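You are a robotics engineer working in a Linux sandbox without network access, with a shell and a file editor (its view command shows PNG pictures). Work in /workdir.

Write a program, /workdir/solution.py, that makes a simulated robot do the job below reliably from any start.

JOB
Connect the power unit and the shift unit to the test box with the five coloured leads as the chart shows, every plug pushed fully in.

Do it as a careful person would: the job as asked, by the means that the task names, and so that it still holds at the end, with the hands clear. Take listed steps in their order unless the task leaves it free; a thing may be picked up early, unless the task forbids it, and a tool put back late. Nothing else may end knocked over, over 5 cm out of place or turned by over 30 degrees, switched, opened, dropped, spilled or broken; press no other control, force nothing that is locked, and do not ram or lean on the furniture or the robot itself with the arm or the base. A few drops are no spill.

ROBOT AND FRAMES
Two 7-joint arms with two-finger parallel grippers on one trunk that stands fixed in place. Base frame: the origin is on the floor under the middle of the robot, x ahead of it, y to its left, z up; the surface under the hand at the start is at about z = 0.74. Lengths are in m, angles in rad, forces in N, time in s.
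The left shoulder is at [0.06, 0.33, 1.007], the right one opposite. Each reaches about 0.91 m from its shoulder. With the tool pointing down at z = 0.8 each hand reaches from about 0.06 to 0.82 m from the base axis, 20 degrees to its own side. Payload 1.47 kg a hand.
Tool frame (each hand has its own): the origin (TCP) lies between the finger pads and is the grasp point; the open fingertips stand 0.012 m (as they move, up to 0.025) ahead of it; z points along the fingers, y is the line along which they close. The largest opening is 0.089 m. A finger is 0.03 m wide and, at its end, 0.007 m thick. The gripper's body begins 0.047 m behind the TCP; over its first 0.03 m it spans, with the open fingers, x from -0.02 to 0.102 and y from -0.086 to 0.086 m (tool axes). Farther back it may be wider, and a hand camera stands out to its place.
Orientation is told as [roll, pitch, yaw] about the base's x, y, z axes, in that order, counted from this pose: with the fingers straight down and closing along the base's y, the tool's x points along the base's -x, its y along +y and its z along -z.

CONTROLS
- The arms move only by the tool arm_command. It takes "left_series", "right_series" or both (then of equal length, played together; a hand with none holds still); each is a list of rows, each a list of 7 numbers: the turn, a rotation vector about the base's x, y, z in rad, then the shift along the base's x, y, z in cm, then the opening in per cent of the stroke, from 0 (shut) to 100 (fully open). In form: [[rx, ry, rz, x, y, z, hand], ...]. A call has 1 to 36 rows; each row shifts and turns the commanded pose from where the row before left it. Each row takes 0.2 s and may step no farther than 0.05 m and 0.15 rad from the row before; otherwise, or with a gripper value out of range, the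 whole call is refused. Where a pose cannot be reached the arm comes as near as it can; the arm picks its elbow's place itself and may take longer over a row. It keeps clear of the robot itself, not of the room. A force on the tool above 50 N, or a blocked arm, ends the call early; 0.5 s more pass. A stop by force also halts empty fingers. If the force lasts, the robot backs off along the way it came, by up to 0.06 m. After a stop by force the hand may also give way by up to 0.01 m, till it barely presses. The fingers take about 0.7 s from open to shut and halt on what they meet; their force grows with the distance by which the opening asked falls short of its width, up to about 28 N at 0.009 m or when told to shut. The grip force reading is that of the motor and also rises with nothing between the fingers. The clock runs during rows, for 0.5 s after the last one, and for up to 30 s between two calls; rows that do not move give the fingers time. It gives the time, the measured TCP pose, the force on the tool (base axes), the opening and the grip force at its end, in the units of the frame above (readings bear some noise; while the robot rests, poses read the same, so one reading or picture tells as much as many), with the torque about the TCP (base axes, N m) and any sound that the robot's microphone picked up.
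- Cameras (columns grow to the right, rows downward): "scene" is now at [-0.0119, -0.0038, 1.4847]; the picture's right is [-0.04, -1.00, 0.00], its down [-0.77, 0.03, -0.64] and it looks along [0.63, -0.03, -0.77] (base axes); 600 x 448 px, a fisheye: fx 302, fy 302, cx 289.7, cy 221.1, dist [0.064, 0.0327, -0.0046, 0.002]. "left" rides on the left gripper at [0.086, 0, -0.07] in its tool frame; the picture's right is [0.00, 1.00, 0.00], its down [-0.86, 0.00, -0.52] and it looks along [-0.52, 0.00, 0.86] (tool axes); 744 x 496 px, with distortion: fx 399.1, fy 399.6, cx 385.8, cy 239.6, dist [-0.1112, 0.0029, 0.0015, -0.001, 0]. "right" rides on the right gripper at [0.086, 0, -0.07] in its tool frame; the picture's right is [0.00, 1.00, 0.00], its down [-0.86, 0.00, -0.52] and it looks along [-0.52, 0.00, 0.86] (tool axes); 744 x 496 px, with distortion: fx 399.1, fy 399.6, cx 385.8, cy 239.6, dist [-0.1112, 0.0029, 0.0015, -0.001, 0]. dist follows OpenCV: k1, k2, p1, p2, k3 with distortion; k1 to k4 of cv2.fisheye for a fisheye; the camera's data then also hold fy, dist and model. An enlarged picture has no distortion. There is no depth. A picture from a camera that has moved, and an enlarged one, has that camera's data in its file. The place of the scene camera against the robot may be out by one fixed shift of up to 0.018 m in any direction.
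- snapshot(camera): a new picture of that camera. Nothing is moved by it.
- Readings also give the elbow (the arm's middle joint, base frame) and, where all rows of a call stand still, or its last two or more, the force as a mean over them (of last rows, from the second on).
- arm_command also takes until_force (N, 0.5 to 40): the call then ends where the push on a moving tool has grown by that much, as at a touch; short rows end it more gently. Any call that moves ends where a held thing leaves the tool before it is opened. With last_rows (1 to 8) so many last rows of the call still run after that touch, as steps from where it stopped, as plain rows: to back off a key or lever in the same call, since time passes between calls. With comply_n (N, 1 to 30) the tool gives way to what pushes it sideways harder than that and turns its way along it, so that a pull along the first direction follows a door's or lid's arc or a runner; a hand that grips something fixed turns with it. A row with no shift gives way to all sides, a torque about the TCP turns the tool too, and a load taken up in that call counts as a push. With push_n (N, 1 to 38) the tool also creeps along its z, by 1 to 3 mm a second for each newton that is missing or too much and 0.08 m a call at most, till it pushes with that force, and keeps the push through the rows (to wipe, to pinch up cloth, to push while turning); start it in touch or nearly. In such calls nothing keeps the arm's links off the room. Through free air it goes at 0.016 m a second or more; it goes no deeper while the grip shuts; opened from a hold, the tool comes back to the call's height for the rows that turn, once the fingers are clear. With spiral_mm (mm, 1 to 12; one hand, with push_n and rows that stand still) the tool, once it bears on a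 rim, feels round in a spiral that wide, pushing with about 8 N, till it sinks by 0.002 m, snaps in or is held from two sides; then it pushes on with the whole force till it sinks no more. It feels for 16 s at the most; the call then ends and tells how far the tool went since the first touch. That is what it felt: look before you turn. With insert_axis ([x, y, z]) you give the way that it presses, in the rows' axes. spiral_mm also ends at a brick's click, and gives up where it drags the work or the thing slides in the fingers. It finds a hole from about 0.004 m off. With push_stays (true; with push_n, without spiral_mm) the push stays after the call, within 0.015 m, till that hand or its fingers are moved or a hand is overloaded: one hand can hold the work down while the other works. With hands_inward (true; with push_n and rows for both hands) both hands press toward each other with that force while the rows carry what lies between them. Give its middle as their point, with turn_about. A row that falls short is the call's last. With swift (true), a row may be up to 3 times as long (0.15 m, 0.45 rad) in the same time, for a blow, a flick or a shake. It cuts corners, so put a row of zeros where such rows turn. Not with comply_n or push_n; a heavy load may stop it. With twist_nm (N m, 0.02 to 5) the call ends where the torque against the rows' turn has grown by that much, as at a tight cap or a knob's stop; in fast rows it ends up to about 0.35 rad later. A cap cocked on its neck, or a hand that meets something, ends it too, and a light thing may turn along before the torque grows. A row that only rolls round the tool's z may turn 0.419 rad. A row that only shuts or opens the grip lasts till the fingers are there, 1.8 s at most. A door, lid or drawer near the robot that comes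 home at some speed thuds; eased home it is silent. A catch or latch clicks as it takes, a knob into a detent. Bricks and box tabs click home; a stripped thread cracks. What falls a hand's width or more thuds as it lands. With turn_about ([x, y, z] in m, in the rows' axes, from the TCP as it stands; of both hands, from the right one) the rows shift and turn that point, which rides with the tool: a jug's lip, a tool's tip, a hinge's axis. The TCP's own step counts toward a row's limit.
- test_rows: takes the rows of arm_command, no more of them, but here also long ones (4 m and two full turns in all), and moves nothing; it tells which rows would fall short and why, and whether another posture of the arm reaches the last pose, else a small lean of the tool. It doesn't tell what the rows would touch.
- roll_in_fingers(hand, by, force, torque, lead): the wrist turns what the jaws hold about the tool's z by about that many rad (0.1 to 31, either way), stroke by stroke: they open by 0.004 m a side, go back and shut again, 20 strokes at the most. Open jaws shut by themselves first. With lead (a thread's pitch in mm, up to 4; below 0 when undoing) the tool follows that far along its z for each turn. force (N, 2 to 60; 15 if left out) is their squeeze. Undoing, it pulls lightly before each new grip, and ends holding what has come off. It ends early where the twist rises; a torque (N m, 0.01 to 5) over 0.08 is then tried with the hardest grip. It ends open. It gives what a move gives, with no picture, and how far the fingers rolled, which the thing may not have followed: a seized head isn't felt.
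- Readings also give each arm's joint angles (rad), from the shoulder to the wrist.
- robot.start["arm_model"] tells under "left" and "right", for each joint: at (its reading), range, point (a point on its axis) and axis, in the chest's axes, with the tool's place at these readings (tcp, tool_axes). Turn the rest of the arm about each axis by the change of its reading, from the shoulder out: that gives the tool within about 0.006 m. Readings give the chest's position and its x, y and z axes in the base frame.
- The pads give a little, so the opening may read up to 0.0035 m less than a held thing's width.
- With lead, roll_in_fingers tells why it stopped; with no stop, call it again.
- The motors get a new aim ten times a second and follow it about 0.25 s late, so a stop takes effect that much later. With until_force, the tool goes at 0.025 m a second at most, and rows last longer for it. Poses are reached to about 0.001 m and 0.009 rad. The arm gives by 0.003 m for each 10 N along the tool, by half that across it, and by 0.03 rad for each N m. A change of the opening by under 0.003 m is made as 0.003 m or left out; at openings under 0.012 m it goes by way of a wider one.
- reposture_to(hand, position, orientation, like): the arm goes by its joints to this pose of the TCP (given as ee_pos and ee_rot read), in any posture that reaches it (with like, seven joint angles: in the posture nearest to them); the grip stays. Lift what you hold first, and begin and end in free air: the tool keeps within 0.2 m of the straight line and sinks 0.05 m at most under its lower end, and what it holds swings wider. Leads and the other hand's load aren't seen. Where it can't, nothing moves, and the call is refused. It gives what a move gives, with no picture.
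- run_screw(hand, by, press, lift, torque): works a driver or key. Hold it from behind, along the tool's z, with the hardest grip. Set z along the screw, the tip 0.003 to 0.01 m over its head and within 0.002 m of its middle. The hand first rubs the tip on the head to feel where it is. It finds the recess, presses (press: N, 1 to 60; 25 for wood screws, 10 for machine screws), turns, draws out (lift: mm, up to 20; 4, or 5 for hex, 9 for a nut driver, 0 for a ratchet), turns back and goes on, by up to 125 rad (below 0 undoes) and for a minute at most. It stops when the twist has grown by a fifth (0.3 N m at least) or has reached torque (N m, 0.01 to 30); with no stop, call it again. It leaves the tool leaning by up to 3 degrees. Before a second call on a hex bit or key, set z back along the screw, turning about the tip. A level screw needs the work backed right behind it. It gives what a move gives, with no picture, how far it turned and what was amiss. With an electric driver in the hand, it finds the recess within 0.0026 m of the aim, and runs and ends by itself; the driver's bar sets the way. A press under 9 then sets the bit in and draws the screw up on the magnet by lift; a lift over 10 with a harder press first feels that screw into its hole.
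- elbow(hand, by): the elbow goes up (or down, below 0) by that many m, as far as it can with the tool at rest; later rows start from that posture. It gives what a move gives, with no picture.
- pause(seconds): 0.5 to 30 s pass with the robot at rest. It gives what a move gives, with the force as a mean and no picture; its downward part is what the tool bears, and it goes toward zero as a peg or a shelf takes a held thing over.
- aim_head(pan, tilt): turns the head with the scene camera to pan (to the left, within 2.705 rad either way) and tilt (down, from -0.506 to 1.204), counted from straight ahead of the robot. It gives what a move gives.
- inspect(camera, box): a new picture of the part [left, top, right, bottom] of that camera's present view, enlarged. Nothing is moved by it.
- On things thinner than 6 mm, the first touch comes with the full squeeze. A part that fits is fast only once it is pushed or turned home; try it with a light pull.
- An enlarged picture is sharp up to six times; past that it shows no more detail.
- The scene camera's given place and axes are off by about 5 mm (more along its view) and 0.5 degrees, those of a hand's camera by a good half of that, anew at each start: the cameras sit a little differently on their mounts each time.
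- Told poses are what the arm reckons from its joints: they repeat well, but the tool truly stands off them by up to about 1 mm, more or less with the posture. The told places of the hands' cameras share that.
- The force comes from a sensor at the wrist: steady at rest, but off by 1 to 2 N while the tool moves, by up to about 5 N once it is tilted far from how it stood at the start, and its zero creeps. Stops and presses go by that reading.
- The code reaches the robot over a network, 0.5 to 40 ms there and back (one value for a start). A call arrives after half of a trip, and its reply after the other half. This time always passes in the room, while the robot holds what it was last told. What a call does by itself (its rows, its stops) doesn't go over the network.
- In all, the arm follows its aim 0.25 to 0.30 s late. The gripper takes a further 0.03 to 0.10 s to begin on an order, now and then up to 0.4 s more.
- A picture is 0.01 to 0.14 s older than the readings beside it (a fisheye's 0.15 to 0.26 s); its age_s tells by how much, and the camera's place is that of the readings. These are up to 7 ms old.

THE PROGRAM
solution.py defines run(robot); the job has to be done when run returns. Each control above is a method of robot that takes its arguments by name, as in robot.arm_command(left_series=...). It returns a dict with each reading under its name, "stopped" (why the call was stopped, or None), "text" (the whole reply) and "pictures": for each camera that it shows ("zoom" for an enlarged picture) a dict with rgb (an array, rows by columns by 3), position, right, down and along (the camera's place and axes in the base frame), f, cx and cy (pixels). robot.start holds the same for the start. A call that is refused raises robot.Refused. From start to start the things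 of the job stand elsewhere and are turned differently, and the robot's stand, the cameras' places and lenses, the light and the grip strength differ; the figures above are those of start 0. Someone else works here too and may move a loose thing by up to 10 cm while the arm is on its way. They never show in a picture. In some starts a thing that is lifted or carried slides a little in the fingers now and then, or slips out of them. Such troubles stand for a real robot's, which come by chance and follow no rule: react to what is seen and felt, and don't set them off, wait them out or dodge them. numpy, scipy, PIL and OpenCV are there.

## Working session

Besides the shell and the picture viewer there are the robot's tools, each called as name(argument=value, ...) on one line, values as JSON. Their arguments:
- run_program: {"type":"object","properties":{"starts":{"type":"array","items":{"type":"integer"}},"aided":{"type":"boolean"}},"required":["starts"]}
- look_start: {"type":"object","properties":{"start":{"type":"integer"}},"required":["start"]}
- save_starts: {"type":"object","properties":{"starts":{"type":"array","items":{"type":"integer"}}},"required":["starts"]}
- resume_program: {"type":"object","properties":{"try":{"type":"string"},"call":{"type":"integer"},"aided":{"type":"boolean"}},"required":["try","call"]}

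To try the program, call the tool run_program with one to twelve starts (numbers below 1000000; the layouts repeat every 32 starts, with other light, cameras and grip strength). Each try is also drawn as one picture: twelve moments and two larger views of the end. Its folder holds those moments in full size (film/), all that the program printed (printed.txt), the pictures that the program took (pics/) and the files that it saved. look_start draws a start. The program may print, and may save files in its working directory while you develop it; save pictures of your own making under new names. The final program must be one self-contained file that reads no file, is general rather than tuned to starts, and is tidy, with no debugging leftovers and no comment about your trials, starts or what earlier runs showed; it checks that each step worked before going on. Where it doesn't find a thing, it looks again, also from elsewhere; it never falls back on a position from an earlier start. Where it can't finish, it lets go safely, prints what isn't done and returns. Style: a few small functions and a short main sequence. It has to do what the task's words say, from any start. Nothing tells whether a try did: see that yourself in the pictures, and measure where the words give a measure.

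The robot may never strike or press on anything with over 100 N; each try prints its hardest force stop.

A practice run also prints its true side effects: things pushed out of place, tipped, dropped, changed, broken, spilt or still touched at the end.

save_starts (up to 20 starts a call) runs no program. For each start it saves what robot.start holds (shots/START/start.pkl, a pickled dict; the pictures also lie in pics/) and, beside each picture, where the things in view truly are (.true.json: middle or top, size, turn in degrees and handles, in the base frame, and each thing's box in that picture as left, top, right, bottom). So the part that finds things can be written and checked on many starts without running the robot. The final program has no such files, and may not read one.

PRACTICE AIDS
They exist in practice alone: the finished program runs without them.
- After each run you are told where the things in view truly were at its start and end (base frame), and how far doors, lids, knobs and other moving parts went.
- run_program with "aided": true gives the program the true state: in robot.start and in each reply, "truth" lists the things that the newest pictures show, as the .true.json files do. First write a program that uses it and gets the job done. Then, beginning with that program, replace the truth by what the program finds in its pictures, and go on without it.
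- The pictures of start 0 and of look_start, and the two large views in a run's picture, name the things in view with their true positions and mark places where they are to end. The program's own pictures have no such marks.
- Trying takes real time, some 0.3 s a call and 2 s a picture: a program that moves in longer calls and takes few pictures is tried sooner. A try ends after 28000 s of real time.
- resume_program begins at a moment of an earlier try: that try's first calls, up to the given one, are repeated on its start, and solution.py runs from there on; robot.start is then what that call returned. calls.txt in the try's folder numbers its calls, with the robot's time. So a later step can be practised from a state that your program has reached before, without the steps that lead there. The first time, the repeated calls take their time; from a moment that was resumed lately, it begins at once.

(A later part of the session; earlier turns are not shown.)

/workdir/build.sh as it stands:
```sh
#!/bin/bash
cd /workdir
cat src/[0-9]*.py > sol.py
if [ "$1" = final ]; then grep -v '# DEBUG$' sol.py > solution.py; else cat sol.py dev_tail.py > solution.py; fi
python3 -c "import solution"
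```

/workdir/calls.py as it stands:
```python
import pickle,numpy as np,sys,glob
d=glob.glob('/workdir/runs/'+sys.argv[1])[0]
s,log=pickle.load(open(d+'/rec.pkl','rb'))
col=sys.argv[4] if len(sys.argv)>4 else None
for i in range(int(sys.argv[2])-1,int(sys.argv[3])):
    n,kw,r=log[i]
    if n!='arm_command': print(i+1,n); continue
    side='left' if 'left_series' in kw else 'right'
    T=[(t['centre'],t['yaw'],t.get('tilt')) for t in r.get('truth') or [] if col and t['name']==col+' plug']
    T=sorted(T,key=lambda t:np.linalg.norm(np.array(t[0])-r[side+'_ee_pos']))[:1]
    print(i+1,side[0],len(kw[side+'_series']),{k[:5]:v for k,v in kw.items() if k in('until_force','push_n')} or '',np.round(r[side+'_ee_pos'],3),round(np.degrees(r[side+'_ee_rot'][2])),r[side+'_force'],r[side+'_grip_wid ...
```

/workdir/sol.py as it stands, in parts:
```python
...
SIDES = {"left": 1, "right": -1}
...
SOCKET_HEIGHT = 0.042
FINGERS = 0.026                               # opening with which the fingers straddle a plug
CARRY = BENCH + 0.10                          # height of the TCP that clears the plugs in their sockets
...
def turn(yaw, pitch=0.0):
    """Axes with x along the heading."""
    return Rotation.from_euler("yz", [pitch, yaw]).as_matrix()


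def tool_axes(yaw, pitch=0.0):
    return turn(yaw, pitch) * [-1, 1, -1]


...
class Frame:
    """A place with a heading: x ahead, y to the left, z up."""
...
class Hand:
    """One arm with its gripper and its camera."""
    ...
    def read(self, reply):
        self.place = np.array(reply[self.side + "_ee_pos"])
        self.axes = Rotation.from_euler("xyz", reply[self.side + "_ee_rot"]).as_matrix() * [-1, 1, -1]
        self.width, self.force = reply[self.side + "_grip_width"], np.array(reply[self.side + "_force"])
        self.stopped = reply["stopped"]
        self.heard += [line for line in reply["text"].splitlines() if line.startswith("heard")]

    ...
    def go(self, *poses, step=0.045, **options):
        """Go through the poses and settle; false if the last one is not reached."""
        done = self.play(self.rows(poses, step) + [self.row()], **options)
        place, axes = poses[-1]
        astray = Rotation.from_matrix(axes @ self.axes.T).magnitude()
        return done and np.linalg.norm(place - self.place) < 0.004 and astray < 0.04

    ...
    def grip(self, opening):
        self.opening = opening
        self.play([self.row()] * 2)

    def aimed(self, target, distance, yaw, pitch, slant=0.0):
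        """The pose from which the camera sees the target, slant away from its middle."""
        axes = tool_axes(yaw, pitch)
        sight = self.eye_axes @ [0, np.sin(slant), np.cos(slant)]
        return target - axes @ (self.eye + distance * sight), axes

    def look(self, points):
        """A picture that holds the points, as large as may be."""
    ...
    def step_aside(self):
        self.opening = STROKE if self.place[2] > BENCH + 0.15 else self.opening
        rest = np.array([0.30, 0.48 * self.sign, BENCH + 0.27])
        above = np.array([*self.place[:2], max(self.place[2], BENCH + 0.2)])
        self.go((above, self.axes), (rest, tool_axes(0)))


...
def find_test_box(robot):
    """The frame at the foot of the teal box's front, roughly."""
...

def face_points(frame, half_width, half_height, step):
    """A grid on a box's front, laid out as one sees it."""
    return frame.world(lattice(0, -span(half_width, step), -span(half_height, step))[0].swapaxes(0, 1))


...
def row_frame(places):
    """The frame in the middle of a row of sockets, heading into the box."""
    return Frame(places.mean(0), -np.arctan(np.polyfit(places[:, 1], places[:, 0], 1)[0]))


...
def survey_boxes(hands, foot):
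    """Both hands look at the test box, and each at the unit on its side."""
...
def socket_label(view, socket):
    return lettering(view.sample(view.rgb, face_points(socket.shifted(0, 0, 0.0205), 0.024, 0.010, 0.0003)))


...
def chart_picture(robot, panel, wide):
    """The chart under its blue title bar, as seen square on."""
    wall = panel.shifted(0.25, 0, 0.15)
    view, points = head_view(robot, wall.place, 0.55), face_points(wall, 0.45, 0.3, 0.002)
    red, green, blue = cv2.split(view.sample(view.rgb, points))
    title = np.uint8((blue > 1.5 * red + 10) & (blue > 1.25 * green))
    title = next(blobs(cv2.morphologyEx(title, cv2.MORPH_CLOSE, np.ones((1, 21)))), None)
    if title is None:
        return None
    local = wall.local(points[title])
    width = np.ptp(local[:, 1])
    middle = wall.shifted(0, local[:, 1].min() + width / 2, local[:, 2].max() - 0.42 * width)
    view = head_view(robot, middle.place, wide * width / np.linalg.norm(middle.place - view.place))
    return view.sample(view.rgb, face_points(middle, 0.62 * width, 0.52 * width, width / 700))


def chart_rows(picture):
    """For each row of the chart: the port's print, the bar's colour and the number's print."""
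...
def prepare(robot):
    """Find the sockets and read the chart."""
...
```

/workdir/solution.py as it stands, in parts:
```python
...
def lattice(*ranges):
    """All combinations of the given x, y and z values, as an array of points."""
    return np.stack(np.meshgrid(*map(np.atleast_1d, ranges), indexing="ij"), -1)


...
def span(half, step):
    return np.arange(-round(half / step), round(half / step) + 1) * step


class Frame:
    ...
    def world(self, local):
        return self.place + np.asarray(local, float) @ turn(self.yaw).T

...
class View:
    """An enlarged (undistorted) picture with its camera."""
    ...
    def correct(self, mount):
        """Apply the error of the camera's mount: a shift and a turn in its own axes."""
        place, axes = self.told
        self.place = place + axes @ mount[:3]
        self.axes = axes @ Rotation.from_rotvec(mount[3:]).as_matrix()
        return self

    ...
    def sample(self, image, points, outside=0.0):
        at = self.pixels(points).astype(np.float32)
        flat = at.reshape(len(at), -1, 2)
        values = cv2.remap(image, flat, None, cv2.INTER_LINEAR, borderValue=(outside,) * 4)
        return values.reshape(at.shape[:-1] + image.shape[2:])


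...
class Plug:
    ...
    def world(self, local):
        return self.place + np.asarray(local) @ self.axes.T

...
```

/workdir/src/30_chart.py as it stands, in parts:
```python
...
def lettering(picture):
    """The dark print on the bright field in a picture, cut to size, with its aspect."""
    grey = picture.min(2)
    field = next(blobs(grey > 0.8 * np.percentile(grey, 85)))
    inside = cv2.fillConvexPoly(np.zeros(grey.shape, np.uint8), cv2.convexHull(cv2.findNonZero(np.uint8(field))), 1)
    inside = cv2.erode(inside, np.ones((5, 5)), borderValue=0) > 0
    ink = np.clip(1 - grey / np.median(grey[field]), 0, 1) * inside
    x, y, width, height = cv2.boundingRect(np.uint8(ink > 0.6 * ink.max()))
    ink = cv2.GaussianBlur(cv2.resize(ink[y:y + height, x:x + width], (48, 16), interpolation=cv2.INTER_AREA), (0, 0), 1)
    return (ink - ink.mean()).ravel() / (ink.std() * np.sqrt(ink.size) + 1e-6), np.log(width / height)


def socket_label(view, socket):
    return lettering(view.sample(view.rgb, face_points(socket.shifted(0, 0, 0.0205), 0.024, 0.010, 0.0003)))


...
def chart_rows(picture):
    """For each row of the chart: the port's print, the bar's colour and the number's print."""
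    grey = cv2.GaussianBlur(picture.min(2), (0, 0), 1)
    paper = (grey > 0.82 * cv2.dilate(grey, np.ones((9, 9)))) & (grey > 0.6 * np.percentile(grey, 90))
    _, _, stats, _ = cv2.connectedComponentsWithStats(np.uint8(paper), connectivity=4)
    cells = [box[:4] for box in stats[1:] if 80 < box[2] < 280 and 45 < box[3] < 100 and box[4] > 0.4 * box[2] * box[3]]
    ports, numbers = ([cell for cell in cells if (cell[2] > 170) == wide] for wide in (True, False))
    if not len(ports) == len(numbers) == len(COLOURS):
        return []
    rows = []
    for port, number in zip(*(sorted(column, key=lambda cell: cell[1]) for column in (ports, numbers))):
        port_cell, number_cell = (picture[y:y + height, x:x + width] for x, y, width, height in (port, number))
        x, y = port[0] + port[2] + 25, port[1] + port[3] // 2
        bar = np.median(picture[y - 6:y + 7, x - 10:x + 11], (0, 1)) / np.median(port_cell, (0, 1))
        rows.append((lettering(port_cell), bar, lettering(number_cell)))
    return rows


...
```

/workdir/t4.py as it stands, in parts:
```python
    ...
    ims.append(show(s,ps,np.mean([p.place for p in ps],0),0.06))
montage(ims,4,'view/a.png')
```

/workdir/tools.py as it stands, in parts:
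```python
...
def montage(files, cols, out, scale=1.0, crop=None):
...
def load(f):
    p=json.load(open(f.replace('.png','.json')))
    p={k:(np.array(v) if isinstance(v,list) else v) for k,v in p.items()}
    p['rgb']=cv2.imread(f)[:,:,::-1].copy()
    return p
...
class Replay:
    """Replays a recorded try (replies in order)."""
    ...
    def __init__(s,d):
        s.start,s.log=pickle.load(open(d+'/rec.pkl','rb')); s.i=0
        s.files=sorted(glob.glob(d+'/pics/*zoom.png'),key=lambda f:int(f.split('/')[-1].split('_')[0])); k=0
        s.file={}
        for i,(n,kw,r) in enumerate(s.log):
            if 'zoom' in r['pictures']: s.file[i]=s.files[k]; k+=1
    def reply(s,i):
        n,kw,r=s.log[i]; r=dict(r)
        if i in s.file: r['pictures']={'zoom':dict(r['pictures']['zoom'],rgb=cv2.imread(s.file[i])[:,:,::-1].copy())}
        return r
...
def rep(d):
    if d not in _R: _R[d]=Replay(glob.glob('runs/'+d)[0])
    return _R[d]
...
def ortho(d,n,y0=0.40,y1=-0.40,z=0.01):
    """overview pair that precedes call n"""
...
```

```bash
cd /workdir && python3 brief.py 019 | cut -c1-330; sed -i "s/017_start19/019_start12/" t9.py; cat > t9.py <<'E'
from sol import *
import sol,sys
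from tools import *
r=rep(sys.argv[1]); 
ims=[]
orig=sol.chart_rows
def cr(p):
    ims.append(p[:,:,::-1].astype(np.uint8).copy()); out=orig(p); print('rows',len(out)); return out
sol.chart_rows=cr
om=sol.match_print
def mp(cells,labels):
    alike = np.array([[ink @ other - 0.3 * abs(aspect - its) for other, its in labels] for ink, aspect in cells]); print(alike.round(2).tolist()); return om(cells,labels)
sol.match_print=mp
try: prepare(r)
except Exception as e: print(e)
montage(ims,3,'view/a.png',0.5)
E
python3 t9.py 019_start12 | head -3
```

```text
== runs/019_start1
8 white right [-0.054 -0.102 ] 11 -> -0.296 215 | grasp (137, -38.0, -1.0, 0.000, 'MOVE snared') 5 | down 0.0 the force on the tool changed by as much as was asked; the commanded pose now lies on the row's line, | width 0.003 | park [ 0.408 -0.139] 11 0.027 | carry the force on the tool changed by as much as was asked; the comma
9 red left [-0.053  0.277 ] 51 -> 0.264 231 | close [ 0.3 -0.9] 1.3 0.79 d=[-0.6 -0.6 2. ] dyaw=0 tilt=80 | fit -13 0.67 4.8 d=[-0.4 -0.2 1.8] dyaw=0 tilt=79 | fit 2 1.0 -0.4 d=[-0.6 -0.1 -1.6] dyaw=1 tilt=93 | pushed 22 [-3.8 -0.3 0.1] [] 0.017 it sank and bears again, or is held from two sides | pushed 28 [ 0.5 -0.5 1.2] ['hea
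10 white right [-0.056 -0.103] 16 -> -0.296 253 | grasp None 2
14 white right [-0.056 -0.103] 16 -> -0.296 293 | grasp (127, -38.0, -3.0, 0.000, 'MOVE snared') 3 | down 0.003 the force on the tool changed by as much as was asked; the commanded pose now lies on the row's lin | width 0.003 | park [ 0.357 -0.078] 16 0.03 | carry the force on the tool changed by as much as was asked; the comman
15 white right [-0.060 -0.092] 27 -> -0.296 309 | grasp (77, -43.0, 1.0, 0.000, 'MOVE') 13 | down 0.000 the force on the tool changed by as much as was asked; the commanded pose now lies on the row's lin | width 0.003 | park [ 0.414 -0.142] 27 0.027 | carry the force on the tool changed by as much as was asked; the commanded pos
16 white right [-0.056 -0.102] 20 -> -0.296 325 | grasp (164, -38.0, -2.0, 0.000, 'MOVE snared') 3 | width 0.003 | park [ 0.356 -0.089] 20 0.027 | carry the force on the tool changed by as much as was asked; the commanded pose now lies on the row's line, as
17 white right [-0.060 -0.095] 25 -> -0.296 341 | grasp (79, -48.0, 1.0, 0.000, 'MOVE') 13 | down 0.000 the force on the tool changed by as much as was asked; the commanded pose now lies on the row's lin | width 0.003 | park [ 0.352 -0.083] 25 0.027 | carry the force on the tool changed by as much as was asked; the commanded pos
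18 white right [-0.061 -0.092] 24 -> -0.296 357 | grasp (81, -53.0, 1.0, 0.000, 'MOVE') 13 | width 0.003 | park [ 0.363 -0.080] 25 0.028 | carry the force on the tool changed by as much as was asked; the commanded pose now lies on the row's line, as
19 white right [-0.063 -0.089] 26 -> -0.296 373 | grasp (75, -38.0, -0.0, 0.000, 'MOVE') 13 | width 0.003 | park [ 0.412 -0.139] 26 0.028 | carry the force on the tool changed by as much as was asked; the commanded pose now lies on the row's line, as
20 white right [-0.059 -0.100] 21 -> -0.296 389 | grasp None 2
== runs/019_start10
2 black right [-0.095 -0.221] 35 -> -0.09 89 | fit -1 1.0 0.8 d=[ 2.7 -0. -0.1] dyaw=-0 tilt=90
5 blue left [-0.057  0.022] 48 -> -0.0 152 | close [2.2 0.9] -4.2 0.74 d=[-0.5 -0.2 2. ] dyaw=0 tilt=80 | fit -10 0.84 3.2 d=[-0.9 -0.1 1.7] dyaw=-1 tilt=80
== runs/019_start11
7 blue right [-0.046 -0.064] -10 -> -0.195 194 | grasp (87, -68.0, -0.0, 0.000, 'MOVE') 13 | width 0.004 | park [ 0.352 -0.075] -11 0.027
8 red left [-0.050  0.274] 42 -> 0.263 210 | close [-0.1 -0.6] 1.8 0.74 d=[-0.7 -0.9 2. ] dyaw=-1 tilt=78 | fit -13 0.64 2.4 d=[-1.1 -0.1 2. ] dyaw=0 tilt=79
== runs/019_start12
== runs/019_start14
2 white right [-0.015  -0.151] -170 -> -0.295 89 | close [1.9 0.7] -1.7 0.62 d=[-10.9 -2. 0. ] dyaw=176 tilt=90 | grasp (81, -25.0, -0.0, 0.005, 'MOVE') 1 | down 0.072 the force on the tool changed by as much as was asked; the commanded pose now lies on the row's lin
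5 white right [-0.014 -0.151] -170 -> -0.295 145 | close [1.7 0.8] -1.4 0.61 d=[-10.5 -1.9 0. ] dyaw=176 tilt=90 | grasp (128, -17.0, -2.0, 0.005, 'MOVE snared') 1 | down 0.072 the force on the tool changed by as much as was asked; the commanded pose now lies on the row's lin
6 black right [-0.036 -0.169] -19 -> -0.09 159 | grasp (124, -53.0, -1.0, 0.000, 'MOVE snared') 13 | width 0.004 | park [ 0.513 -0.157] -19 0.029
7 blue right [-0.072 -0.021] 9 -> -0.195 175 | grasp (75, -38.0, -0.0, 0.000, 'MOVE') 13 | width 0.003 | park [ 0.451 -0.058] 9 0.027
10 red left [-0.047  0.196] -11 -> 0.045 233 | grasp (79, -48.0, 0.0, 0.000, 'MOVE') 13 | width 0.004 | park [0.477 0.172 ] -11 0.028
13 white right [-0.030 -0.080] 40 -> -0.295 291 | grasp None 6
18 black right [-0.035 -0.107] 13 -> -0.09 341 | grasp (126, -48.0, 0.0, 0.000, 'MOVE snared') 13 | width 0.004 | park [ 0.464 -0.145] 12 0.028
19 black right [-0.078 -0.086] 29 -> -0.09 357 | close [ 0.8 -0.1] -1.1 0.83 d=[0.7 0.7 1. ] dyaw=-1 tilt=87 | grasp (123, -48.0, -1.0, 0.000, 'MOVE snared') 12 | width 0.004 | park [ 0.497 -0.174] 28 0.028
20 white right [-0.059 -0.084] -126 -> -0.295 373 | close [1.9 0.4] 1.1 0.75 d=[-11.9 -2.3 0. ] dyaw=176 tilt=90 | down 0.010 the force on the tool changed by as much as was asked; the commanded pose now lies on the row's lin
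21 white right [-0.059 -0.084 ] -126 -> -0.295 387 | close [1.6 0.4] 1.1 0.74 d=[-11.6 -2.1 0. ] dyaw=177 tilt=90 | down 0.010 the force on the tool changed by as much as was asked; the commanded pose now lies on the row's lin | fit -23 0.92 5.2 d=[-12. -0.6 0.1] dyaw=180 tilt=90 | park [ 0.452 -0.160] -73 0.1 | carry the force 
22 black right [-0.061 -0.116 ] 29 -> -0.09 405 | close [1.3 0.1] 0.3 0.74 d=[-0.1 0.8 2. ] dyaw=-0 tilt=82 | fit -8 0.88 1.6 d=[-0.2 0.5 1.9] dyaw=-0 tilt=82
23 white right [-0.053 -0.103] 48 -> -0.295 426 | close [0.6 0.3] 0.1 0.84 d=[-0.4 0.7 1. ] dyaw=-0 tilt=87 | grasp (75, -38.0, -0.0, 0.000, 'MOVE') 13 | width 0.003 | park [ 0.509 -0.190] 48 0.028
24 white right [-0.050 -0.148 ] 21 -> -0.295 442 | close [0.4 0.4] -0.1 0.83 d=[-1.4 1.2 1. ] dyaw=-0 tilt=87 | fit 28 0.66 -8.4 d=[-0.6 -0.3 -5.2] dyaw=-0 tilt=114 | park [ 0.512 -0.185] 20 0.1 | carry the force on the tool changed by as much as was asked; the commanded pose now lies on the row's line, as
== runs/019_start19
0 white right [-0.072 -0.062] -8 -> -0.045 47 | close [ 0.9 -0.6] 0.4 0.83 d=[0.2 0.4 1. ] dyaw=-0 tilt=87 | fit 0 1.0 0.8 d=[ 0.7 -0.3 0.4] dyaw=0 tilt=87
4 blue left [-0.047  0.001] 56 -> -0.195 131 | grasp (189, -78.0, 1.0, 0.000, 'MOVE snared') 11 | down 0.010 the force on the tool changed by as much as was asked; the commanded pose now lies on the row's lin
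7 blue left [-0.043  0.006] 55 -> -0.195 187 | grasp None 10
9 blue left [-0.042  0.006] 55 -> -0.195 218 | grasp None 11
11 blue left [-0.043  0.006] 55 -> -0.195 238 | grasp None 10
12 blue left [-0.043  0.006] 55 -> -0.195 248 | grasp None 10
13 blue left [-0.043   0.006] 55 -> -0.195 258 | grasp None 10
14 blue left [-0.043  0.006] 55 -> -0.195 268 | grasp None 10
15 red left [-0.06   0.179] -20 -> 0.045 278 | grasp (77, -43.0, -0.0, 0.000, 'MOVE') 13 | down 0.000 the force on the tool changed by as much as was asked; the commanded pose now lies on the row's lin | width 0.003 | park [0.351 0.191] -21 0.027
16 blue left [-0.043   0.006] 55 -> -0.195 294 | grasp None 10
18 blue left [-0.043  0.008] 56 -> -0.195 325 | grasp None 10
19 blue left [-0.042  0.008] 56 -> -0.195 335 | grasp None 10
20 blue left [-0.043  0.008] 55 -> -0.195 345 | grasp None 10
21 blue left [-0.043  0.008] 56 -> -0.195 355 | grasp None 10
22 blue left [-0.043  0.008] 56 -> -0.195 365 | grasp None 10
23 blue left [-0.043  0.008] 56 -> -0.195 375 | grasp None 10
26 blue left [-0.043  0.008] 56 -> -0.195 405 | grasp None 10
28 blue left [-0.043  0.008] 56 -> -0.195 425 | grasp None 10
== runs/019_start2
1 red left [-0.023  0.266] -21 -> 0.263 68 | grasp (73, -21.0, -0.0, 0.002, 'MOVE') 13 | park [0.463 0.230] -22 0.1 | carry the force on the tool changed by as much as was asked; the commanded pose now lies on the row's line, as
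2 blue right [-0.049 -0.080] -14 -> -0.195 84 | check red 14.5 8.7 0.25 d=[ -6.5 2.5 -34.3] dyaw=-22 tilt=90
4 black right [-0.031 -0.251 ] -1 -> -0.09 126 | check red 11.6 7.2 0.54 d=[ -6.5 2.5 -34.3] dyaw=-22 tilt=90
5 yellow left [-0.064  0.083 ] -15 -> 0.09 147 | check red 14.2 8.3 0.25 d=[ -6.5 2.5 -34.3] dyaw=-22 tilt=90
6 black right [-0.039 -0.283] -40 -> -0.245 168 | fit -3 1.0 1.2 d=[ 2.5 -0.9 0.6] dyaw=0 tilt=90
7 white right [-0.088 -0.168] -36 -> -0.295 189 | grasp (93, -38.0, 0.0, 0.000, 'MOVE') 13 | down 0.004 the force on the tool changed by as much as was asked; the commanded pose now lies on the row's lin | width 0.003 | park [ 0.435 -0.193] -36 0.031
8 red left [-0.044  0.214] -21 -> 0.045 205 | check red -62.5 31.4 0.0 d=[-17.4 -21.5 -34.3] dyaw=37 tilt=90
10 red left [-0.034  0.236] 37 -> 0.263 247 | grasp (75, -38.0, 0.0, 0.000, 'MOVE') 13 | width 0.003 | park [0.452 0.187] 37 0.028
== runs/019_start4
0 white right [-0.064 -0.094] -4 -> -0.045 47 | fit 5 0.98 -1.2 d=[-0.6 -0.1 -0. ] dyaw=-0 tilt=94 | fit 6 0.99 -1.6 d=[-0.9 0.3 -0.3] dyaw=0 tilt=94
1 black right [-0.022 -0.222] -21 -> -0.089 68 | grasp (75, -38.0, 0.0, 0.000, 'MOVE') 13 | down 0.000 the force on the tool changed by as much as was asked; the commanded pose now lies on the row's lin | width 0.003 | park [ 0.403 -0.161] -21 0.027
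7 red left [-0.042  0.276] 48 -> 0.263 189 | close [2.1 1. ] 0.7 0.77 d=[-1.9 1.1 2. ] dyaw=1 tilt=81 | grasp (75, -38.0, 0.0, 0.000, 'MOVE') 13 | width 0.002 | park [0.408 0.328] 49 0.027
8 black right [-0.056 -0.203] -6 -> -0.089 205 | grasp (84, -58.0, 0.0, 0.000, 'MOVE') 13 | width 0.003 | park [ 0.366 -0.179] -6 0.028
9 red left [-0.066   0.273] 50 -> 0.263 221 | close [2. 1.4] 0.3 0.81 d=[-1.2 0.2 1. ] dyaw=1 tilt=85 | fit -5 0.9 1.2 d=[-1.3 0.2 1.3] dyaw=1 tilt=85
12 black right [-0.079 -0.253] -42 -> -0.245 284 | grasp (144, 15.0, 2.0, 0.005, 'MOVE snared') 4 | down 0.020 the force on the tool changed by as much as was asked; the commanded pose now lies on the row's lin
14 black right [-0.076  -0.250] -41 -> -0.245 312 | grasp (109, 19.0, 2.0, 0.005, 'MOVE') 5 | down 0.007 the force on the tool changed by as much as was asked; the commanded pose now lies on the row's lin | park [ 0.348 -0.238] 0 0.1 | carry the force on the tool changed by as much as was asked; the commanded pose now lies on th
15 black right [-0.074 -0.286] -18 -> -0.245 328 | close [4.2 0.5] -9.5 0.5 d=[-4.2 -0.7 4. ] dyaw=1 tilt=73 | grasp (101, -43.0, 2.0, 0.000, 'MOVE') 13 | width 0.003 | park [ 0.353 -0.250] -27 0.028
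16 black right [-0.097 -0.296] -38 -> -0.245 344 | close [1.4 0.4] -4.7 0.74 d=[-1.7 -0.3 2. ] dyaw=1 tilt=79 | fit -9 0.68 1.6 d=[-2.4 0.1 1.7] dyaw=-0 tilt=80
17 reseat white 365 | pushed 22 [ 1. -0.1 0.8] [] 0.017 it sank and bears again, or is held from two sides | pushed 28 [1.3 0.3 1.3] [] 0.017 None | pushed 32 [ 6.8 -0. 1.3] [] 0.017 it sank and bears again, or is held from two sides
== runs/019_start6
0 white right [-0.102 -0.076] -2 -> -0.045 47 | fit 15 0.64 -7.2 d=[-1. 0.4 -6.2] dyaw=0 tilt=106 | park [ 0.423 -0.125] -2 0.1 | carry the force on the tool changed by as much as was asked; the commanded pose now lies on the row's line, as
2 blue left [-0.043  0.149 ] -8 -> -0.0 86 | fit 2 1.0 -0.8 d=[-0.6 0.4 -0.6] dyaw=0 tilt=93
4 yellow right [-0.028  0.028 ] -14 -> 0.089 128 | grasp (99, -88.0, 4.0, 0.000, 'MOVE') 13 | width 0.004 | park [ 0.408 -0.071] -13 0.028
6 white right [-0.101  -0.075] -3 -> -0.045 165 | fit 1 1.0 0.0 d=[-1.1 -0.2 -0.4] dyaw=-0 tilt=93
9 blue right [-0.029  0.039] 15 -> -0.195 228 | grasp (102, -38.0, 0.0, 0.000, 'MOVE snared') 13 | width 0.003 | park [ 0.433 -0.009] 15 0.027 | hung the force on the tool changed by as much as was asked; the commanded pose now lies on the row's line, as 
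== runs/019_start9
1 blue right [-0.094 -0.014] -2 -> -0.0 68 | down 0.005 the force on the tool changed by as much as was asked; the commanded pose now lies on the row's lin
6 red left [-0.067  0.188] -4 -> 0.045 173 | grasp (75, -38.0, -0.0, 0.000, 'MOVE') 13 | width 0.003 | park [0.394 0.214 ] -4 0.027
8 white right [-0.079 -0.174] -34 -> -0.294 210 | grasp (93, -38.0, -0.0, 0.000, 'MOVE') 13 | down 0.004 the force on the tool changed by as much as was asked; the commanded pose now lies on the row's lin | width 0.003 | park [ 0.394 -0.149] -33 0.031
rows 0
rows 0
rows 0
```

```bash
cd /workdir && cp view/a.png view/c.png && python3 - <<'E'
from tools import *
montage([ortho('019_start1',n) for n in (68,110,215,389)]+[ortho('019_start19',n) for n in (47,131,187,425)],2,'view/b.png')
E
```

```text
(no output)
```

View /workdir/view/c.png

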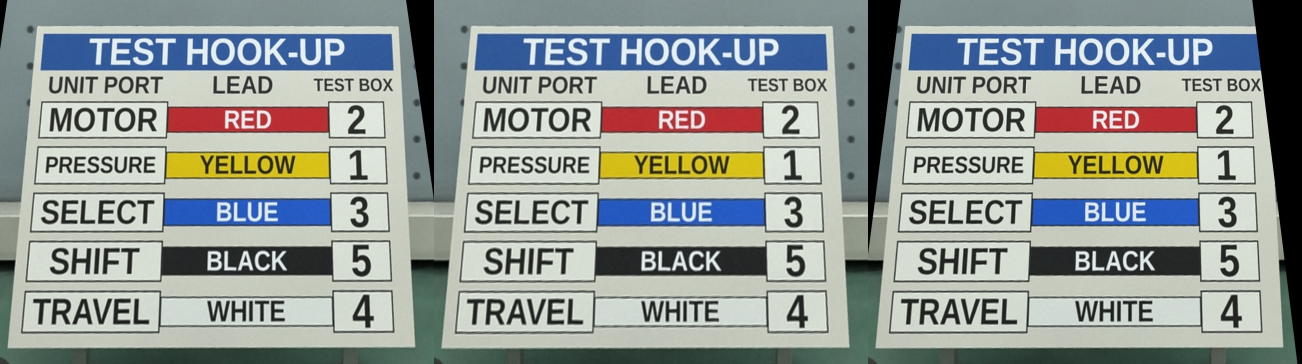

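View /workdir/view/b.png

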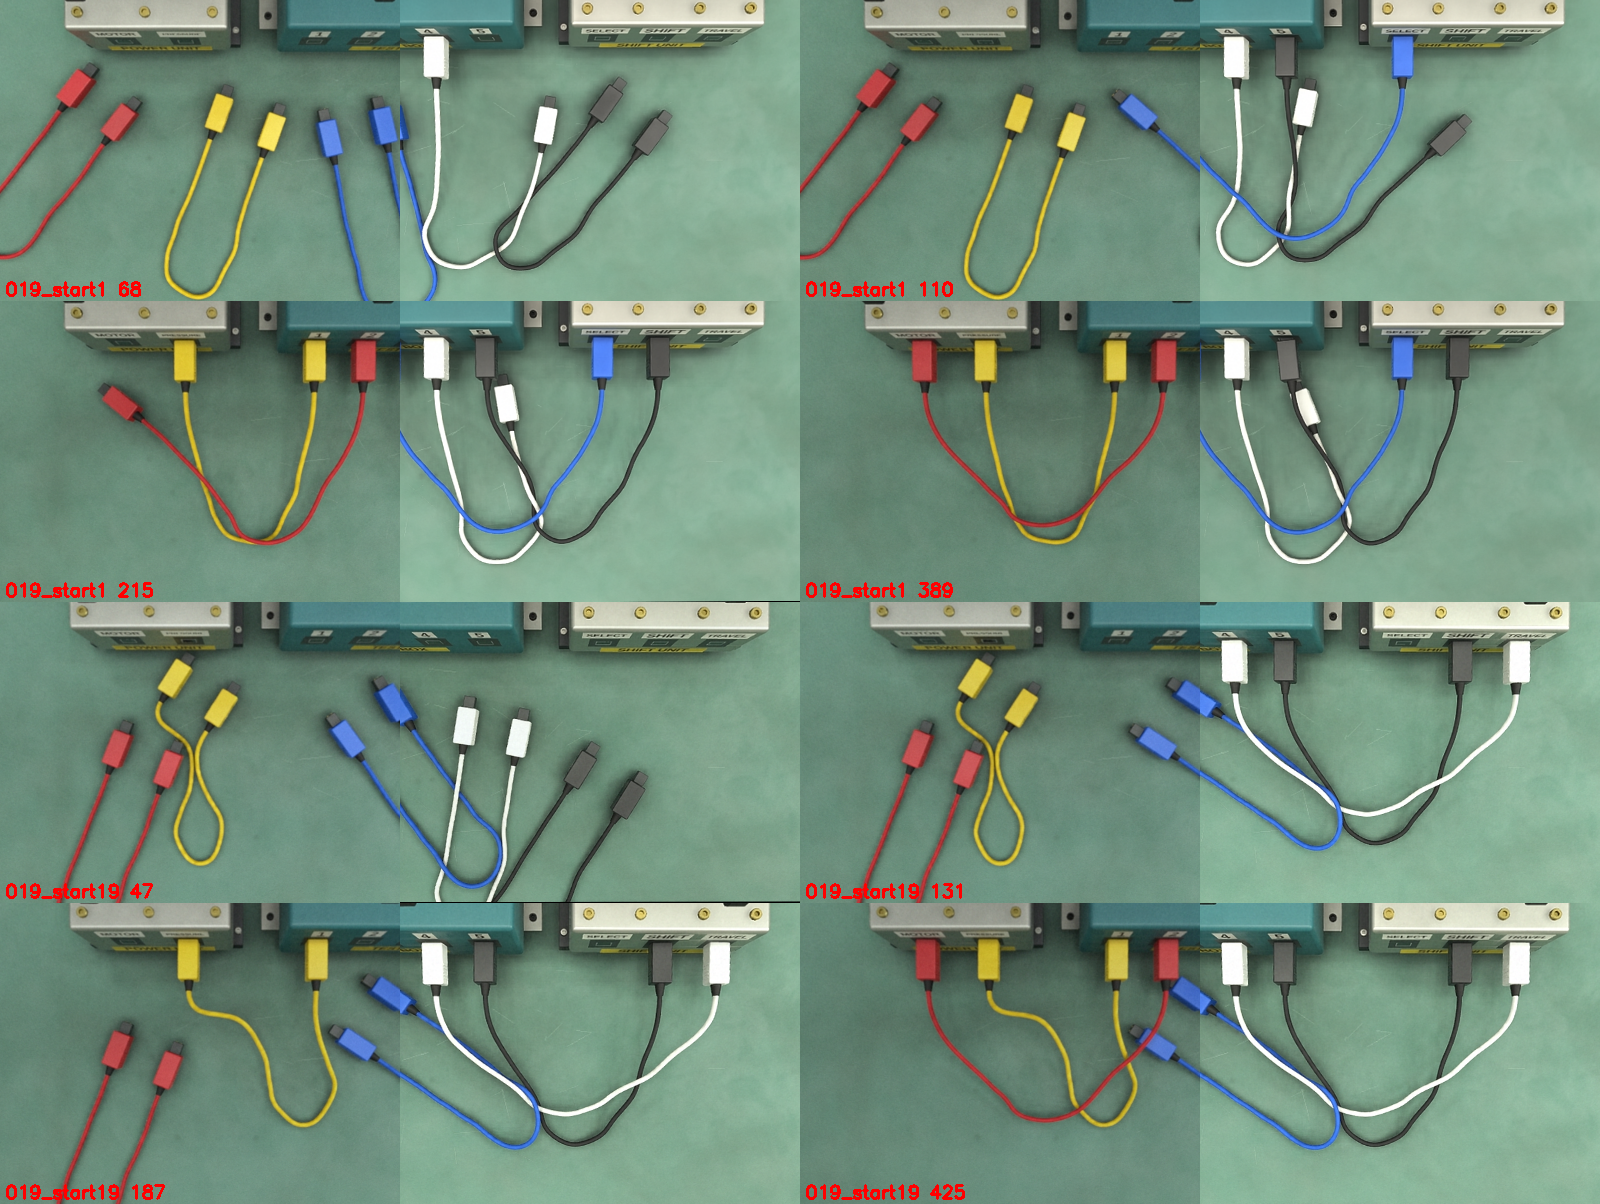

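```bash
cd /workdir && python3 - <<'E'
import pickle
s,log=pickle.load(open('runs/019_start19/rec.pkl','rb'))
for t in s['truth']:
    if 'plug' not in t['name'] and 'lead' not in t['name']: print({k:v for k,v in t.items() if k!='box'})
E
ls runs/019_start19/film | head -20; ls runs/019_start19/pics | head -8
```

```text
00_0s.png
01_24s.png
02_48s.png
03_85s.png
04_122s.png
05_160s.png
06_200s.png
07_250s.png
08_314s.png
09_415s.png
10_515s.png
11_620s.png
000_left.json
000_left.png
000_right.json
000_right.png
000_scene.json
000_scene.png
006_zoom.json
006_zoom.png
```

```bash
cd /workdir && python3 - <<'E'
from tools import *
import solution as S
from solution import *
r=rep('019_start19'); job=prepare(r)
# height of the boxes' front top edge: view the faces square on from the frontal looks
ks=sorted(r.file); ims=[]
for i in (ks[1],ks[5]):
    h=job.hands[0]; v=View(r.reply(i)['pictures']['zoom']).correct(h.mount)
    y=0 if i==ks[1] else 0.235
    pts=job.panel.world(lattice(0.004,y-span(0.14,0.0004),np.arange(0.11,-0.01,-0.0004))[0].swapaxes(0,1))
    im=v.sample(v.rgb,pts)[:,:,::-1].astype(np.uint8).copy()
    for z in range(0,11): cv2.line(im,(0,int((0.11-z/100)/0.0004)),(25,int((0.11-z/100)/0.0004)),(0,0,255),1); cv2.putText(im,str(z),(28,int((0.11-z/100)/0.0004)+4),0,.4,(0,0,255))
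    ims.append(im)
f=cv2.imread('runs/019_start19/film/03_85s.png'); print(f.shape)
montage(ims,2,'view/a.png')
E
python3 calls.py 019_start14 91 95 white
```

```text
(400, 640, 3)
91 inspect
92 r 3  [ 0.583 -0.199  0.839] -172 [-0.2, -0.3, -0.2] 0.0257  ([0.563, -0.2, 0.747], -86.0, 90)
93 r 10 {'until': 3.5} [ 0.583 -0.199  0.837] -172 [-0.8, -0.5, 0.4] 0.0257 ): the force on the tool changed by as muc ([0.563, -0.2, 0.747], -86.0, 90)
94 r 2  [ 0.583 -0.199  0.837] -172 [-0.4, -0.3, 0.2] 0.0257  ([0.563, -0.2, 0.747], -86.0, 90)
95 r 3 {'until': 3} [ 0.583 -0.199  0.9  ] -172 [-0.2, -0.3, -0.3] 0.0257  ([0.563, -0.2, 0.747], -86.0, 90)
```

View /workdir/view/a.png

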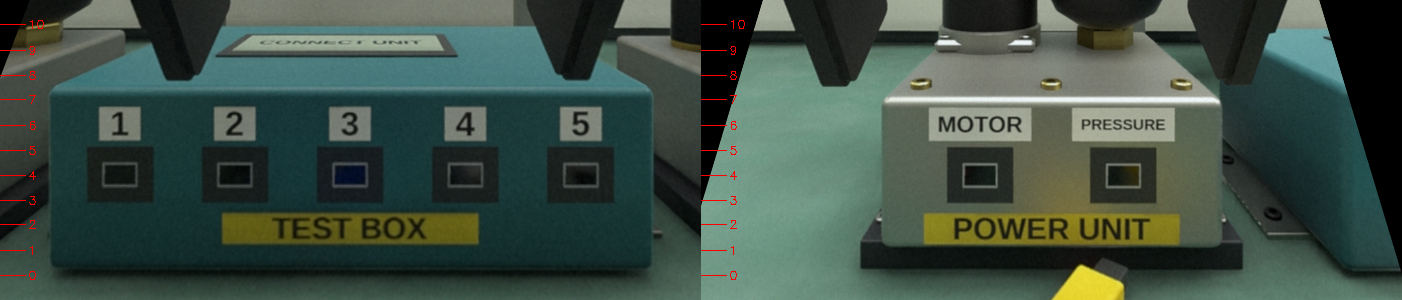

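View /workdir/runs/019_start19/film/03_85s.png

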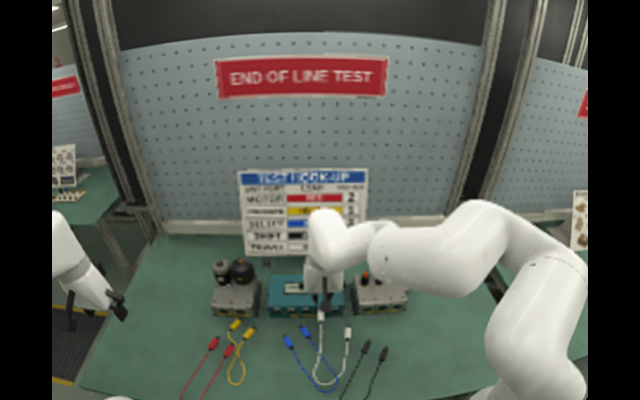

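```bash
cd /workdir && cat > exp_tail.py <<'E'
def _run(robot):
    L,R=Hand(robot,'left'),Hand(robot,'right')
    R.opening=0.026
    R.go((np.array([0.42,-0.12,0.92]),tool_axes(-np.pi/2)))
    L.go(L.aimed(np.array([0.42,-0.12,0.95]),0.25,-np.pi/2,-0.95))
    for op in (0.026,0.0):
        R.grip(op); R.grip(op)
        pts=R.place+lattice(0,span(0.1,0.0004),np.arange(-0.11,0.035,0.0004))[0].swapaxes(0,1)@R.axes.T
        v=L.look(pts[::10,::10])
        im=v.sample(v.rgb,pts)[:,:,::-1].astype(np.uint8).copy()
        for z in range(0,14): y=int((0.135-z/100)/0.0004); cv2.line(im,(0,y),(500,y),(0,0,255),1) if z in (7,) else None; cv2.putText(im,'-%d'%z,(0,y+4),0,.4,(0,0,255))
        for k in range(-9,10): cv2.putText(im,str(abs(k)),(250+25*k-4,358),0,.4,(0,0,255))
        cv2.imwrite('prof_%d.png'%(op*1000),im)
        print('!',L.place,L.stopped,R.place,R.width)
E
cat sol.py dev_tail.py exp_tail.py > solution.py
```

```text
(no output)
```

resume_program(try="017_start7", call=1)

```text
start 7: the program ran to its end; ended at 3 s after 0 calls; force stops 0; side effects: none; picture: runs/020_start7/film.png
truly, at the start (base frame, m): red lead middle [0.256, 0.202, 0.744]; red plug middle [0.367, 0.261, 0.747], turned -72.0 degrees; red plug middle [0.367, 0.232, 0.747], turned -59.0 degrees; yellow lead middle [0.298, 0.14, 0.745]; yellow plug middle [0.42, 0.14, 0.747], turned -99.0 degrees; yellow plug middle [0.407, 0.088, 0.747], turned -106.0 degrees; blue lead middle [0.294, -0.002, 0.743]; blue plug middle [0.412, -0.038, 0.747], turned -94.0 degrees; blue plug middle [0.415, 0.018, 0.747], turned -94.0 degrees; white lead middle [0.276, -0.152, 0.743]; white plug middle [0.399, -0.149, 0.747], turned -75.0 degrees; white plug middle [0.385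, -0.095, 0.747], turned -75.0 degrees; black lead middle [0.257, -0.28, 0.743]; black plug middle [0.377, -0.254, 0.747], turned -65.0 degrees; black plug middle [0.353, -0.204, 0.747], turned -65.0 degrees
truly, at the end (base frame, m): red lead middle [0.256, 0.202, 0.744]; red plug middle [0.367, 0.261, 0.747], turned -72.0 degrees; red plug middle [0.367, 0.232, 0.747], turned -59.0 degrees; yellow lead middle [0.298, 0.14, 0.745]; yellow plug middle [0.42, 0.14, 0.747], turned -99.0 degrees; yellow plug middle [0.407, 0.088, 0.747], turned -106.0 degrees; blue lead middle [0.294, -0.002, 0.743]; blue plug middle [0.412, -0.038, 0.747], turned -94.0 degrees; blue plug middle [0.415, 0.018, 0.747], turned -94.0 degrees; white lead middle [0.276, -0.152, 0.743]; white plug middle [0.399, -0.149, 0.747], turned -75.0 degrees; white plug middle [0.385, -0.095, 0.747], turned -75.0 degrees; black lead middle [0.257, -0.28, 0.743]; black plug middle [0.377, -0.254, 0.747], turned -65.0 degrees; black plug middle [0.353, -0.204, 0.747], turned -65.0 degrees
Traceback (most recent call last):
  File "solution.py", line 1026, in run
    try: _run(rec)
         ~~~~^^^^^
  File "solution.py", line 1047, in _run
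    L,R=Hand(robot,'left'),Hand(robot,'right')
        ~~~~^^^^^^^^^^^^^^
  File "solution.py", line 117, in __init__
    self.lens = lens = robot.start["pictures"][side]
                       ~~~~~~~~~~~~~~~~~~~~~~~^^^^^^
KeyError: 'left'
```

```bash
cd /workdir && sed -i "s/    L,R=Hand(robot,'left'),Hand(robot,'right')/    L,R=restore(robot,'017_start7').hands/" exp_tail.py && cat sol.py dev_tail.py exp_tail.py > solution.py
```

```text
(no output)
```

resume_program(try="017_start7", call=1)

```text
start 7: the program ran to its end; ended at 15 s after 8 calls; force stops 0; side effects: none; picture: runs/021_start7/film.png
truly, at the start (base frame, m): red lead middle [0.256, 0.202, 0.744]; red plug middle [0.367, 0.261, 0.747], turned -72.0 degrees; red plug middle [0.367, 0.232, 0.747], turned -59.0 degrees; yellow lead middle [0.298, 0.14, 0.745]; yellow plug middle [0.42, 0.14, 0.747], turned -99.0 degrees; yellow plug middle [0.407, 0.088, 0.747], turned -106.0 degrees; blue lead middle [0.294, -0.002, 0.743]; blue plug middle [0.412, -0.038, 0.747], turned -94.0 degrees; blue plug middle [0.415, 0.018, 0.747], turned -94.0 degrees; white lead middle [0.276, -0.152, 0.743]; white plug middle [0.399, -0.149, 0.747], turned -75.0 degrees; white plug middle [0.385, -0.095, 0.747], turned -75.0 degrees; black lead middle [0.257, -0.28, 0.743]; black plug middle [0.377, -0.254, 0.747], turned -65.0 degrees; black plug middle [0.353, -0.204, 0.747], turned -65.0 degrees
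truly, at the end (base frame, m): red lead middle [0.256, 0.202, 0.744]; red plug middle [0.367, 0.261, 0.747], turned -72.0 degrees; red plug middle [0.367, 0.232, 0.747], turned -59.0 degrees; yellow lead middle [0.298, 0.14, 0.745]; yellow plug middle [0.42, 0.14, 0.747], turned -99.0 degrees; yellow plug middle [0.407, 0.088, 0.747], turned -106.0 degrees; blue lead middle [0.294, -0.002, 0.743]; blue plug middle [0.412, -0.038, 0.747], turned -94.0 degrees; blue plug middle [0.415, 0.018, 0.747], turned -94.0 degrees; white lead middle [0.276, -0.152, 0.743]; white plug middle [0.399, -0.149, 0.747], turned -75.0 degrees; white plug middle [0.385, -0.095, 0.747], turned -75.0 degrees; black lead middle [0.257, -0.28, 0.743]; black plug middle [0.377, -0.254, 0.747], turned -65.0 degrees; black plug middle [0.353, -0.204, 0.747], turned -65.0 degrees
! [0.3966 0.1023 1.0023] None [ 0.4194 -0.1206  0.92  ] 0.0256
! [0.3966 0.1023 1.0023] None [ 0.4194 -0.1206  0.92  ] 0.0
```

```bash
cd /workdir && python3 -c "
from tools import *
montage(sorted(glob.glob('runs/021_start7/prof_*.png')),2,'view/a.png',1.3)"
```

```text
(no output)
```

View /workdir/view/a.png

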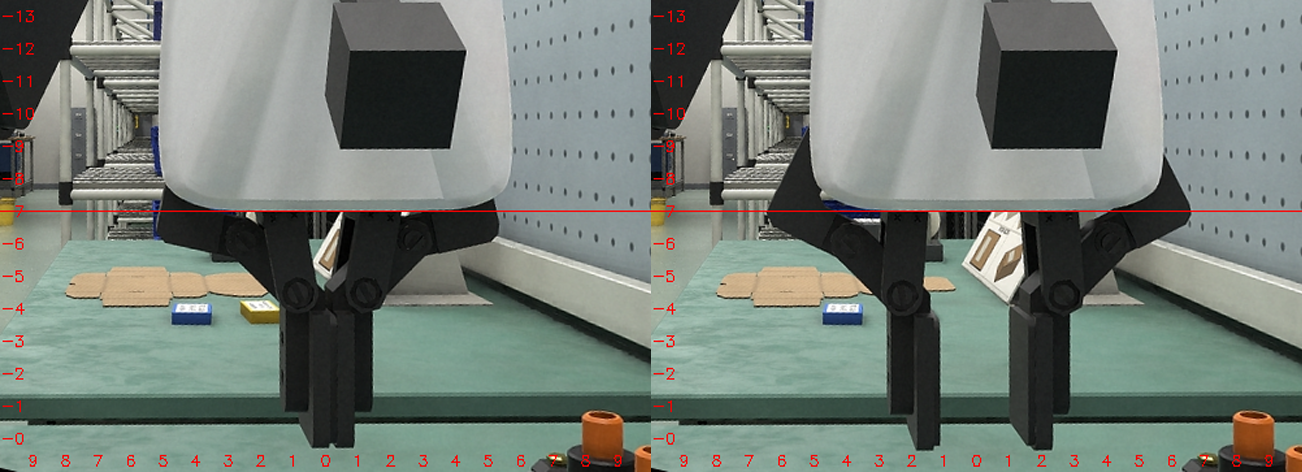

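```bash
cd /workdir && rm exp_tail.py && python3 - <<'E'
def sub(path, old, new, count=1):
    s=open(path).read(); assert old in s,(path,old); open(path,'w').write(s.replace(old,new,count))
p='src/20_panel.py'
sub(p,'''def face_points(frame, half_width, half_height, step):
    """A grid on a box's front, laid out as one sees it."""
    return frame.world(lattice(0, -span(half_width, step), -span(half_height, step))[0].swapaxes(0, 1))''','''def face_points(frame, half_width, half_height, step, lean=0.0):
    """A grid on an upright or leaning front, laid out as one sees it."""
    grid = lattice(0, -span(half_width, step), -span(half_height, step))[0].swapaxes(0, 1)
    return frame.world(grid @ turn(0, lean).T)''')
p='src/30_chart.py'
sub(p,'face_points(middle, 0.62 * width, 0.52 * width, width / 700))','face_points(middle, 0.62 * width, 0.52 * width, width / 700, CHART_LEAN))')
sub('src/10_base.py','FINGERS = 0.026','CHART_LEAN = 0.25\nFINGERS = 0.026')
E
./build.sh; cat > t9.py <<'E'
from sol import *
import sol,sys
from tools import *
from multiprocessing import Pool
def one(d):
    r=Replay(d); hands=[Hand(r,s) for s in SIDES]
    for h in hands: h.step_aside()
    boxes,places=survey_boxes(hands,find_test_box(r))
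    panel=row_frame(places[0]); sockets=[[Frame(p,row_frame(np.concatenate(places)).yaw) for p in b] for b in places]
    labels=[[socket_label(b[0][1],s) for s in ss] for b,ss in zip(boxes,sockets)]
    i0=r.i; out=[]
    for lean in (0,0.15,0.25,0.35):
        r.i=i0; sol.CHART_LEAN=lean
        pic=chart_picture(r,panel,0.62); rows=chart_rows(pic)
        if d.endswith('19_start12'): cv2.imwrite('view/l%d.png'%(lean*100),pic[:,:,::-1])
        if not rows: out.append('-'); continue
        names,bars,nums=zip(*rows); o=[]
        for cells,labs in ((names,labels[1]+labels[2]),(nums,labels[0])):
            alike=np.array([[ink@other-0.3*abs(a-its) for other,its in labs] for ink,a in cells]); rr,cc=linear_sum_assignment(-alike); o.append(round(float(alike[rr,cc].min()),2))
        out.append(o)
    return d[5:],out
if __name__=='__main__':
    for x in Pool(4).imap(one,sorted(glob.glob('runs/019_*'))+['runs/017_start%d'%k for k in (3,5,7,8,13,19)]): print(*x)
    montage(['view/l%d.png'%k for k in (15,25,35)],3,'view/a.png',0.4)
E
python3 t9.py
```

```text
019_start1 [[0.83, 0.88], [0.87, 0.94], [0.86, 0.96], [0.87, 0.95]]
019_start10 [[0.88, 0.82], [0.92, 0.93], [0.94, 0.94], [0.97, 0.94]]
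019_start11 [[0.88, 0.77], [0.91, 0.92], [0.94, 0.97], [0.91, 0.96]]
019_start12 ['-', [0.87, 0.86], [0.86, 0.88], [0.85, 0.88]]
019_start14 [[0.85, 0.83], [0.86, 0.91], [0.91, 0.94], [0.9, 0.9]]
019_start19 [[0.8, 0.84], [0.86, 0.92], [0.85, 0.92], [0.89, 0.92]]
019_start2 [[0.48, 0.77], [0.51, 0.88], [0.51, 0.9], [0.49, 0.85]]
019_start4 [[0.86, 0.88], [0.89, 0.89], [0.89, 0.93], [0.9, 0.91]]
019_start6 [[0.79, 0.79], [0.82, 0.89], [0.82, 0.91], [0.85, 0.92]]
019_start9 [[0.85, 0.86], [0.89, 0.93], [0.91, 0.97], [0.92, 0.97]]
017_start3 [[0.89, 0.85], [0.93, 0.92], [0.95, 0.96], [0.95, 0.9]]
017_start5 [[0.89, 0.83], [0.89, 0.9], [0.92, 0.94], [0.91, 0.89]]
017_start7 [[0.87, 0.87], [0.9, 0.92], [0.87, 0.94], [0.9, 0.96]]
017_start8 [[0.85, 0.84], [0.91, 0.92], [0.89, 0.94], [0.94, 0.92]]
017_start13 [[0.87, 0.86], [0.91, 0.93], [0.9, 0.91], [0.93, 0.86]]
017_start19 [[0.48, 0.83], [0.5, 0.91], [0.53, 0.9], [0.52, 0.91]][ WARN:0@6.640] global loadsave.cpp:1063 imwrite_ Unsupported depth image for selected encoder is fallbacked to CV_8U.
```

View /workdir/view/a.png

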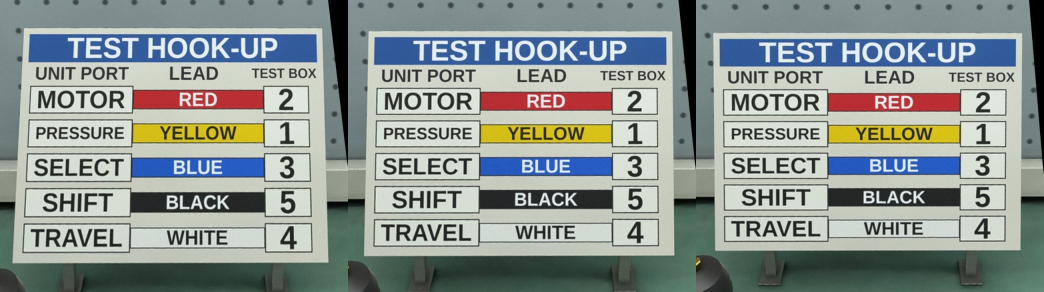

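```bash
cd /workdir && sed -i 's/CHART_LEAN = 0.25/CHART_LEAN = 0.3/' src/10_base.py && sed -i 's/grey > 0.8 \* np.percentile(grey, 85)/grey > 0.82 * np.percentile(grey, 75)/; s/0.024, 0.010, 0.0003/0.0225, 0.008, 0.0003/' src/30_chart.py && sed -i 's/80 < box\[2\] < 280 and 45 < box\[3\] < 100/80 < box[2] < 290 and 40 < box[3] < 100/' src/30_chart.py && ./build.sh && sed -i 's/for lean in (0,0.15,0.25,0.35)/for lean in (0.3,)/; /montage/d; /imwrite/d' t9.py && python3 t9.py | tr '\n' ' '
```

```text
019_start1 [[0.87, 0.96]] 019_start10 [[0.95, 0.95]] 019_start11 [[0.9, 0.97]] 019_start12 [[0.86, 0.92]] 019_start14 [[0.9, 0.94]] 019_start19 [[0.86, 0.93]] 019_start2 [[0.51, 0.9]] 019_start4 [[0.9, 0.93]] 019_start6 [[0.83, 0.92]] 019_start9 [[0.84, 0.97]] 017_start3 [[0.93, 0.93]] 017_start5 [[0.91, 0.92]] 017_start7 [[0.9, 0.94]] 017_start8 [[0.91, 0.94]] 017_start13 [[0.91, 0.87]] 017_start19 [[0.5, 0.92]] 
```

```bash
cd /workdir && cat > t12.py <<'E'
from sol import *
import sol
from tools import *
ims=[]
orig=sol.lettering
def lt(p):
    o=orig(p); a=cv2.resize(p[:,:,::-1].astype(np.uint8),(240,80)); b=cv2.resize(np.clip(o[0].reshape(16,48)*1500+128,0,255).astype(np.uint8),(240,80)); ims.append(np.vstack([a,cv2.cvtColor(b,cv2.COLOR_GRAY2BGR)])); print(round(o[1],2),end=' '); return o
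sol.lettering=lt
out=[]
for d in ('019_start2','017_start19','019_start10'):
    ims.clear(); prepare(rep(d)); out+=[ims[6],ims[12]]; print()
montage(out,6,'view/a.png',1)
E
python3 t12.py
```

```text
-0.37 -0.41 -0.42 -0.28 -0.37 1.63 2.04 1.74 1.42 1.76 1.65 -0.38 2.06 -0.41 1.74 -0.38 1.42 -0.35 1.72 -0.26 
-0.37 -0.46 -0.42 -0.23 -0.41 1.68 2.05 1.7 1.4 1.76 1.64 -0.38 2.02 -0.41 1.74 -0.4 1.41 -0.35 1.72 -0.24 
-0.44 -0.34 -0.44 -0.22 -0.39 1.64 2.04 1.7 1.4 1.81 1.65 -0.38 2.06 -0.38 1.69 -0.37 1.41 -0.37 1.72 -0.24 
```

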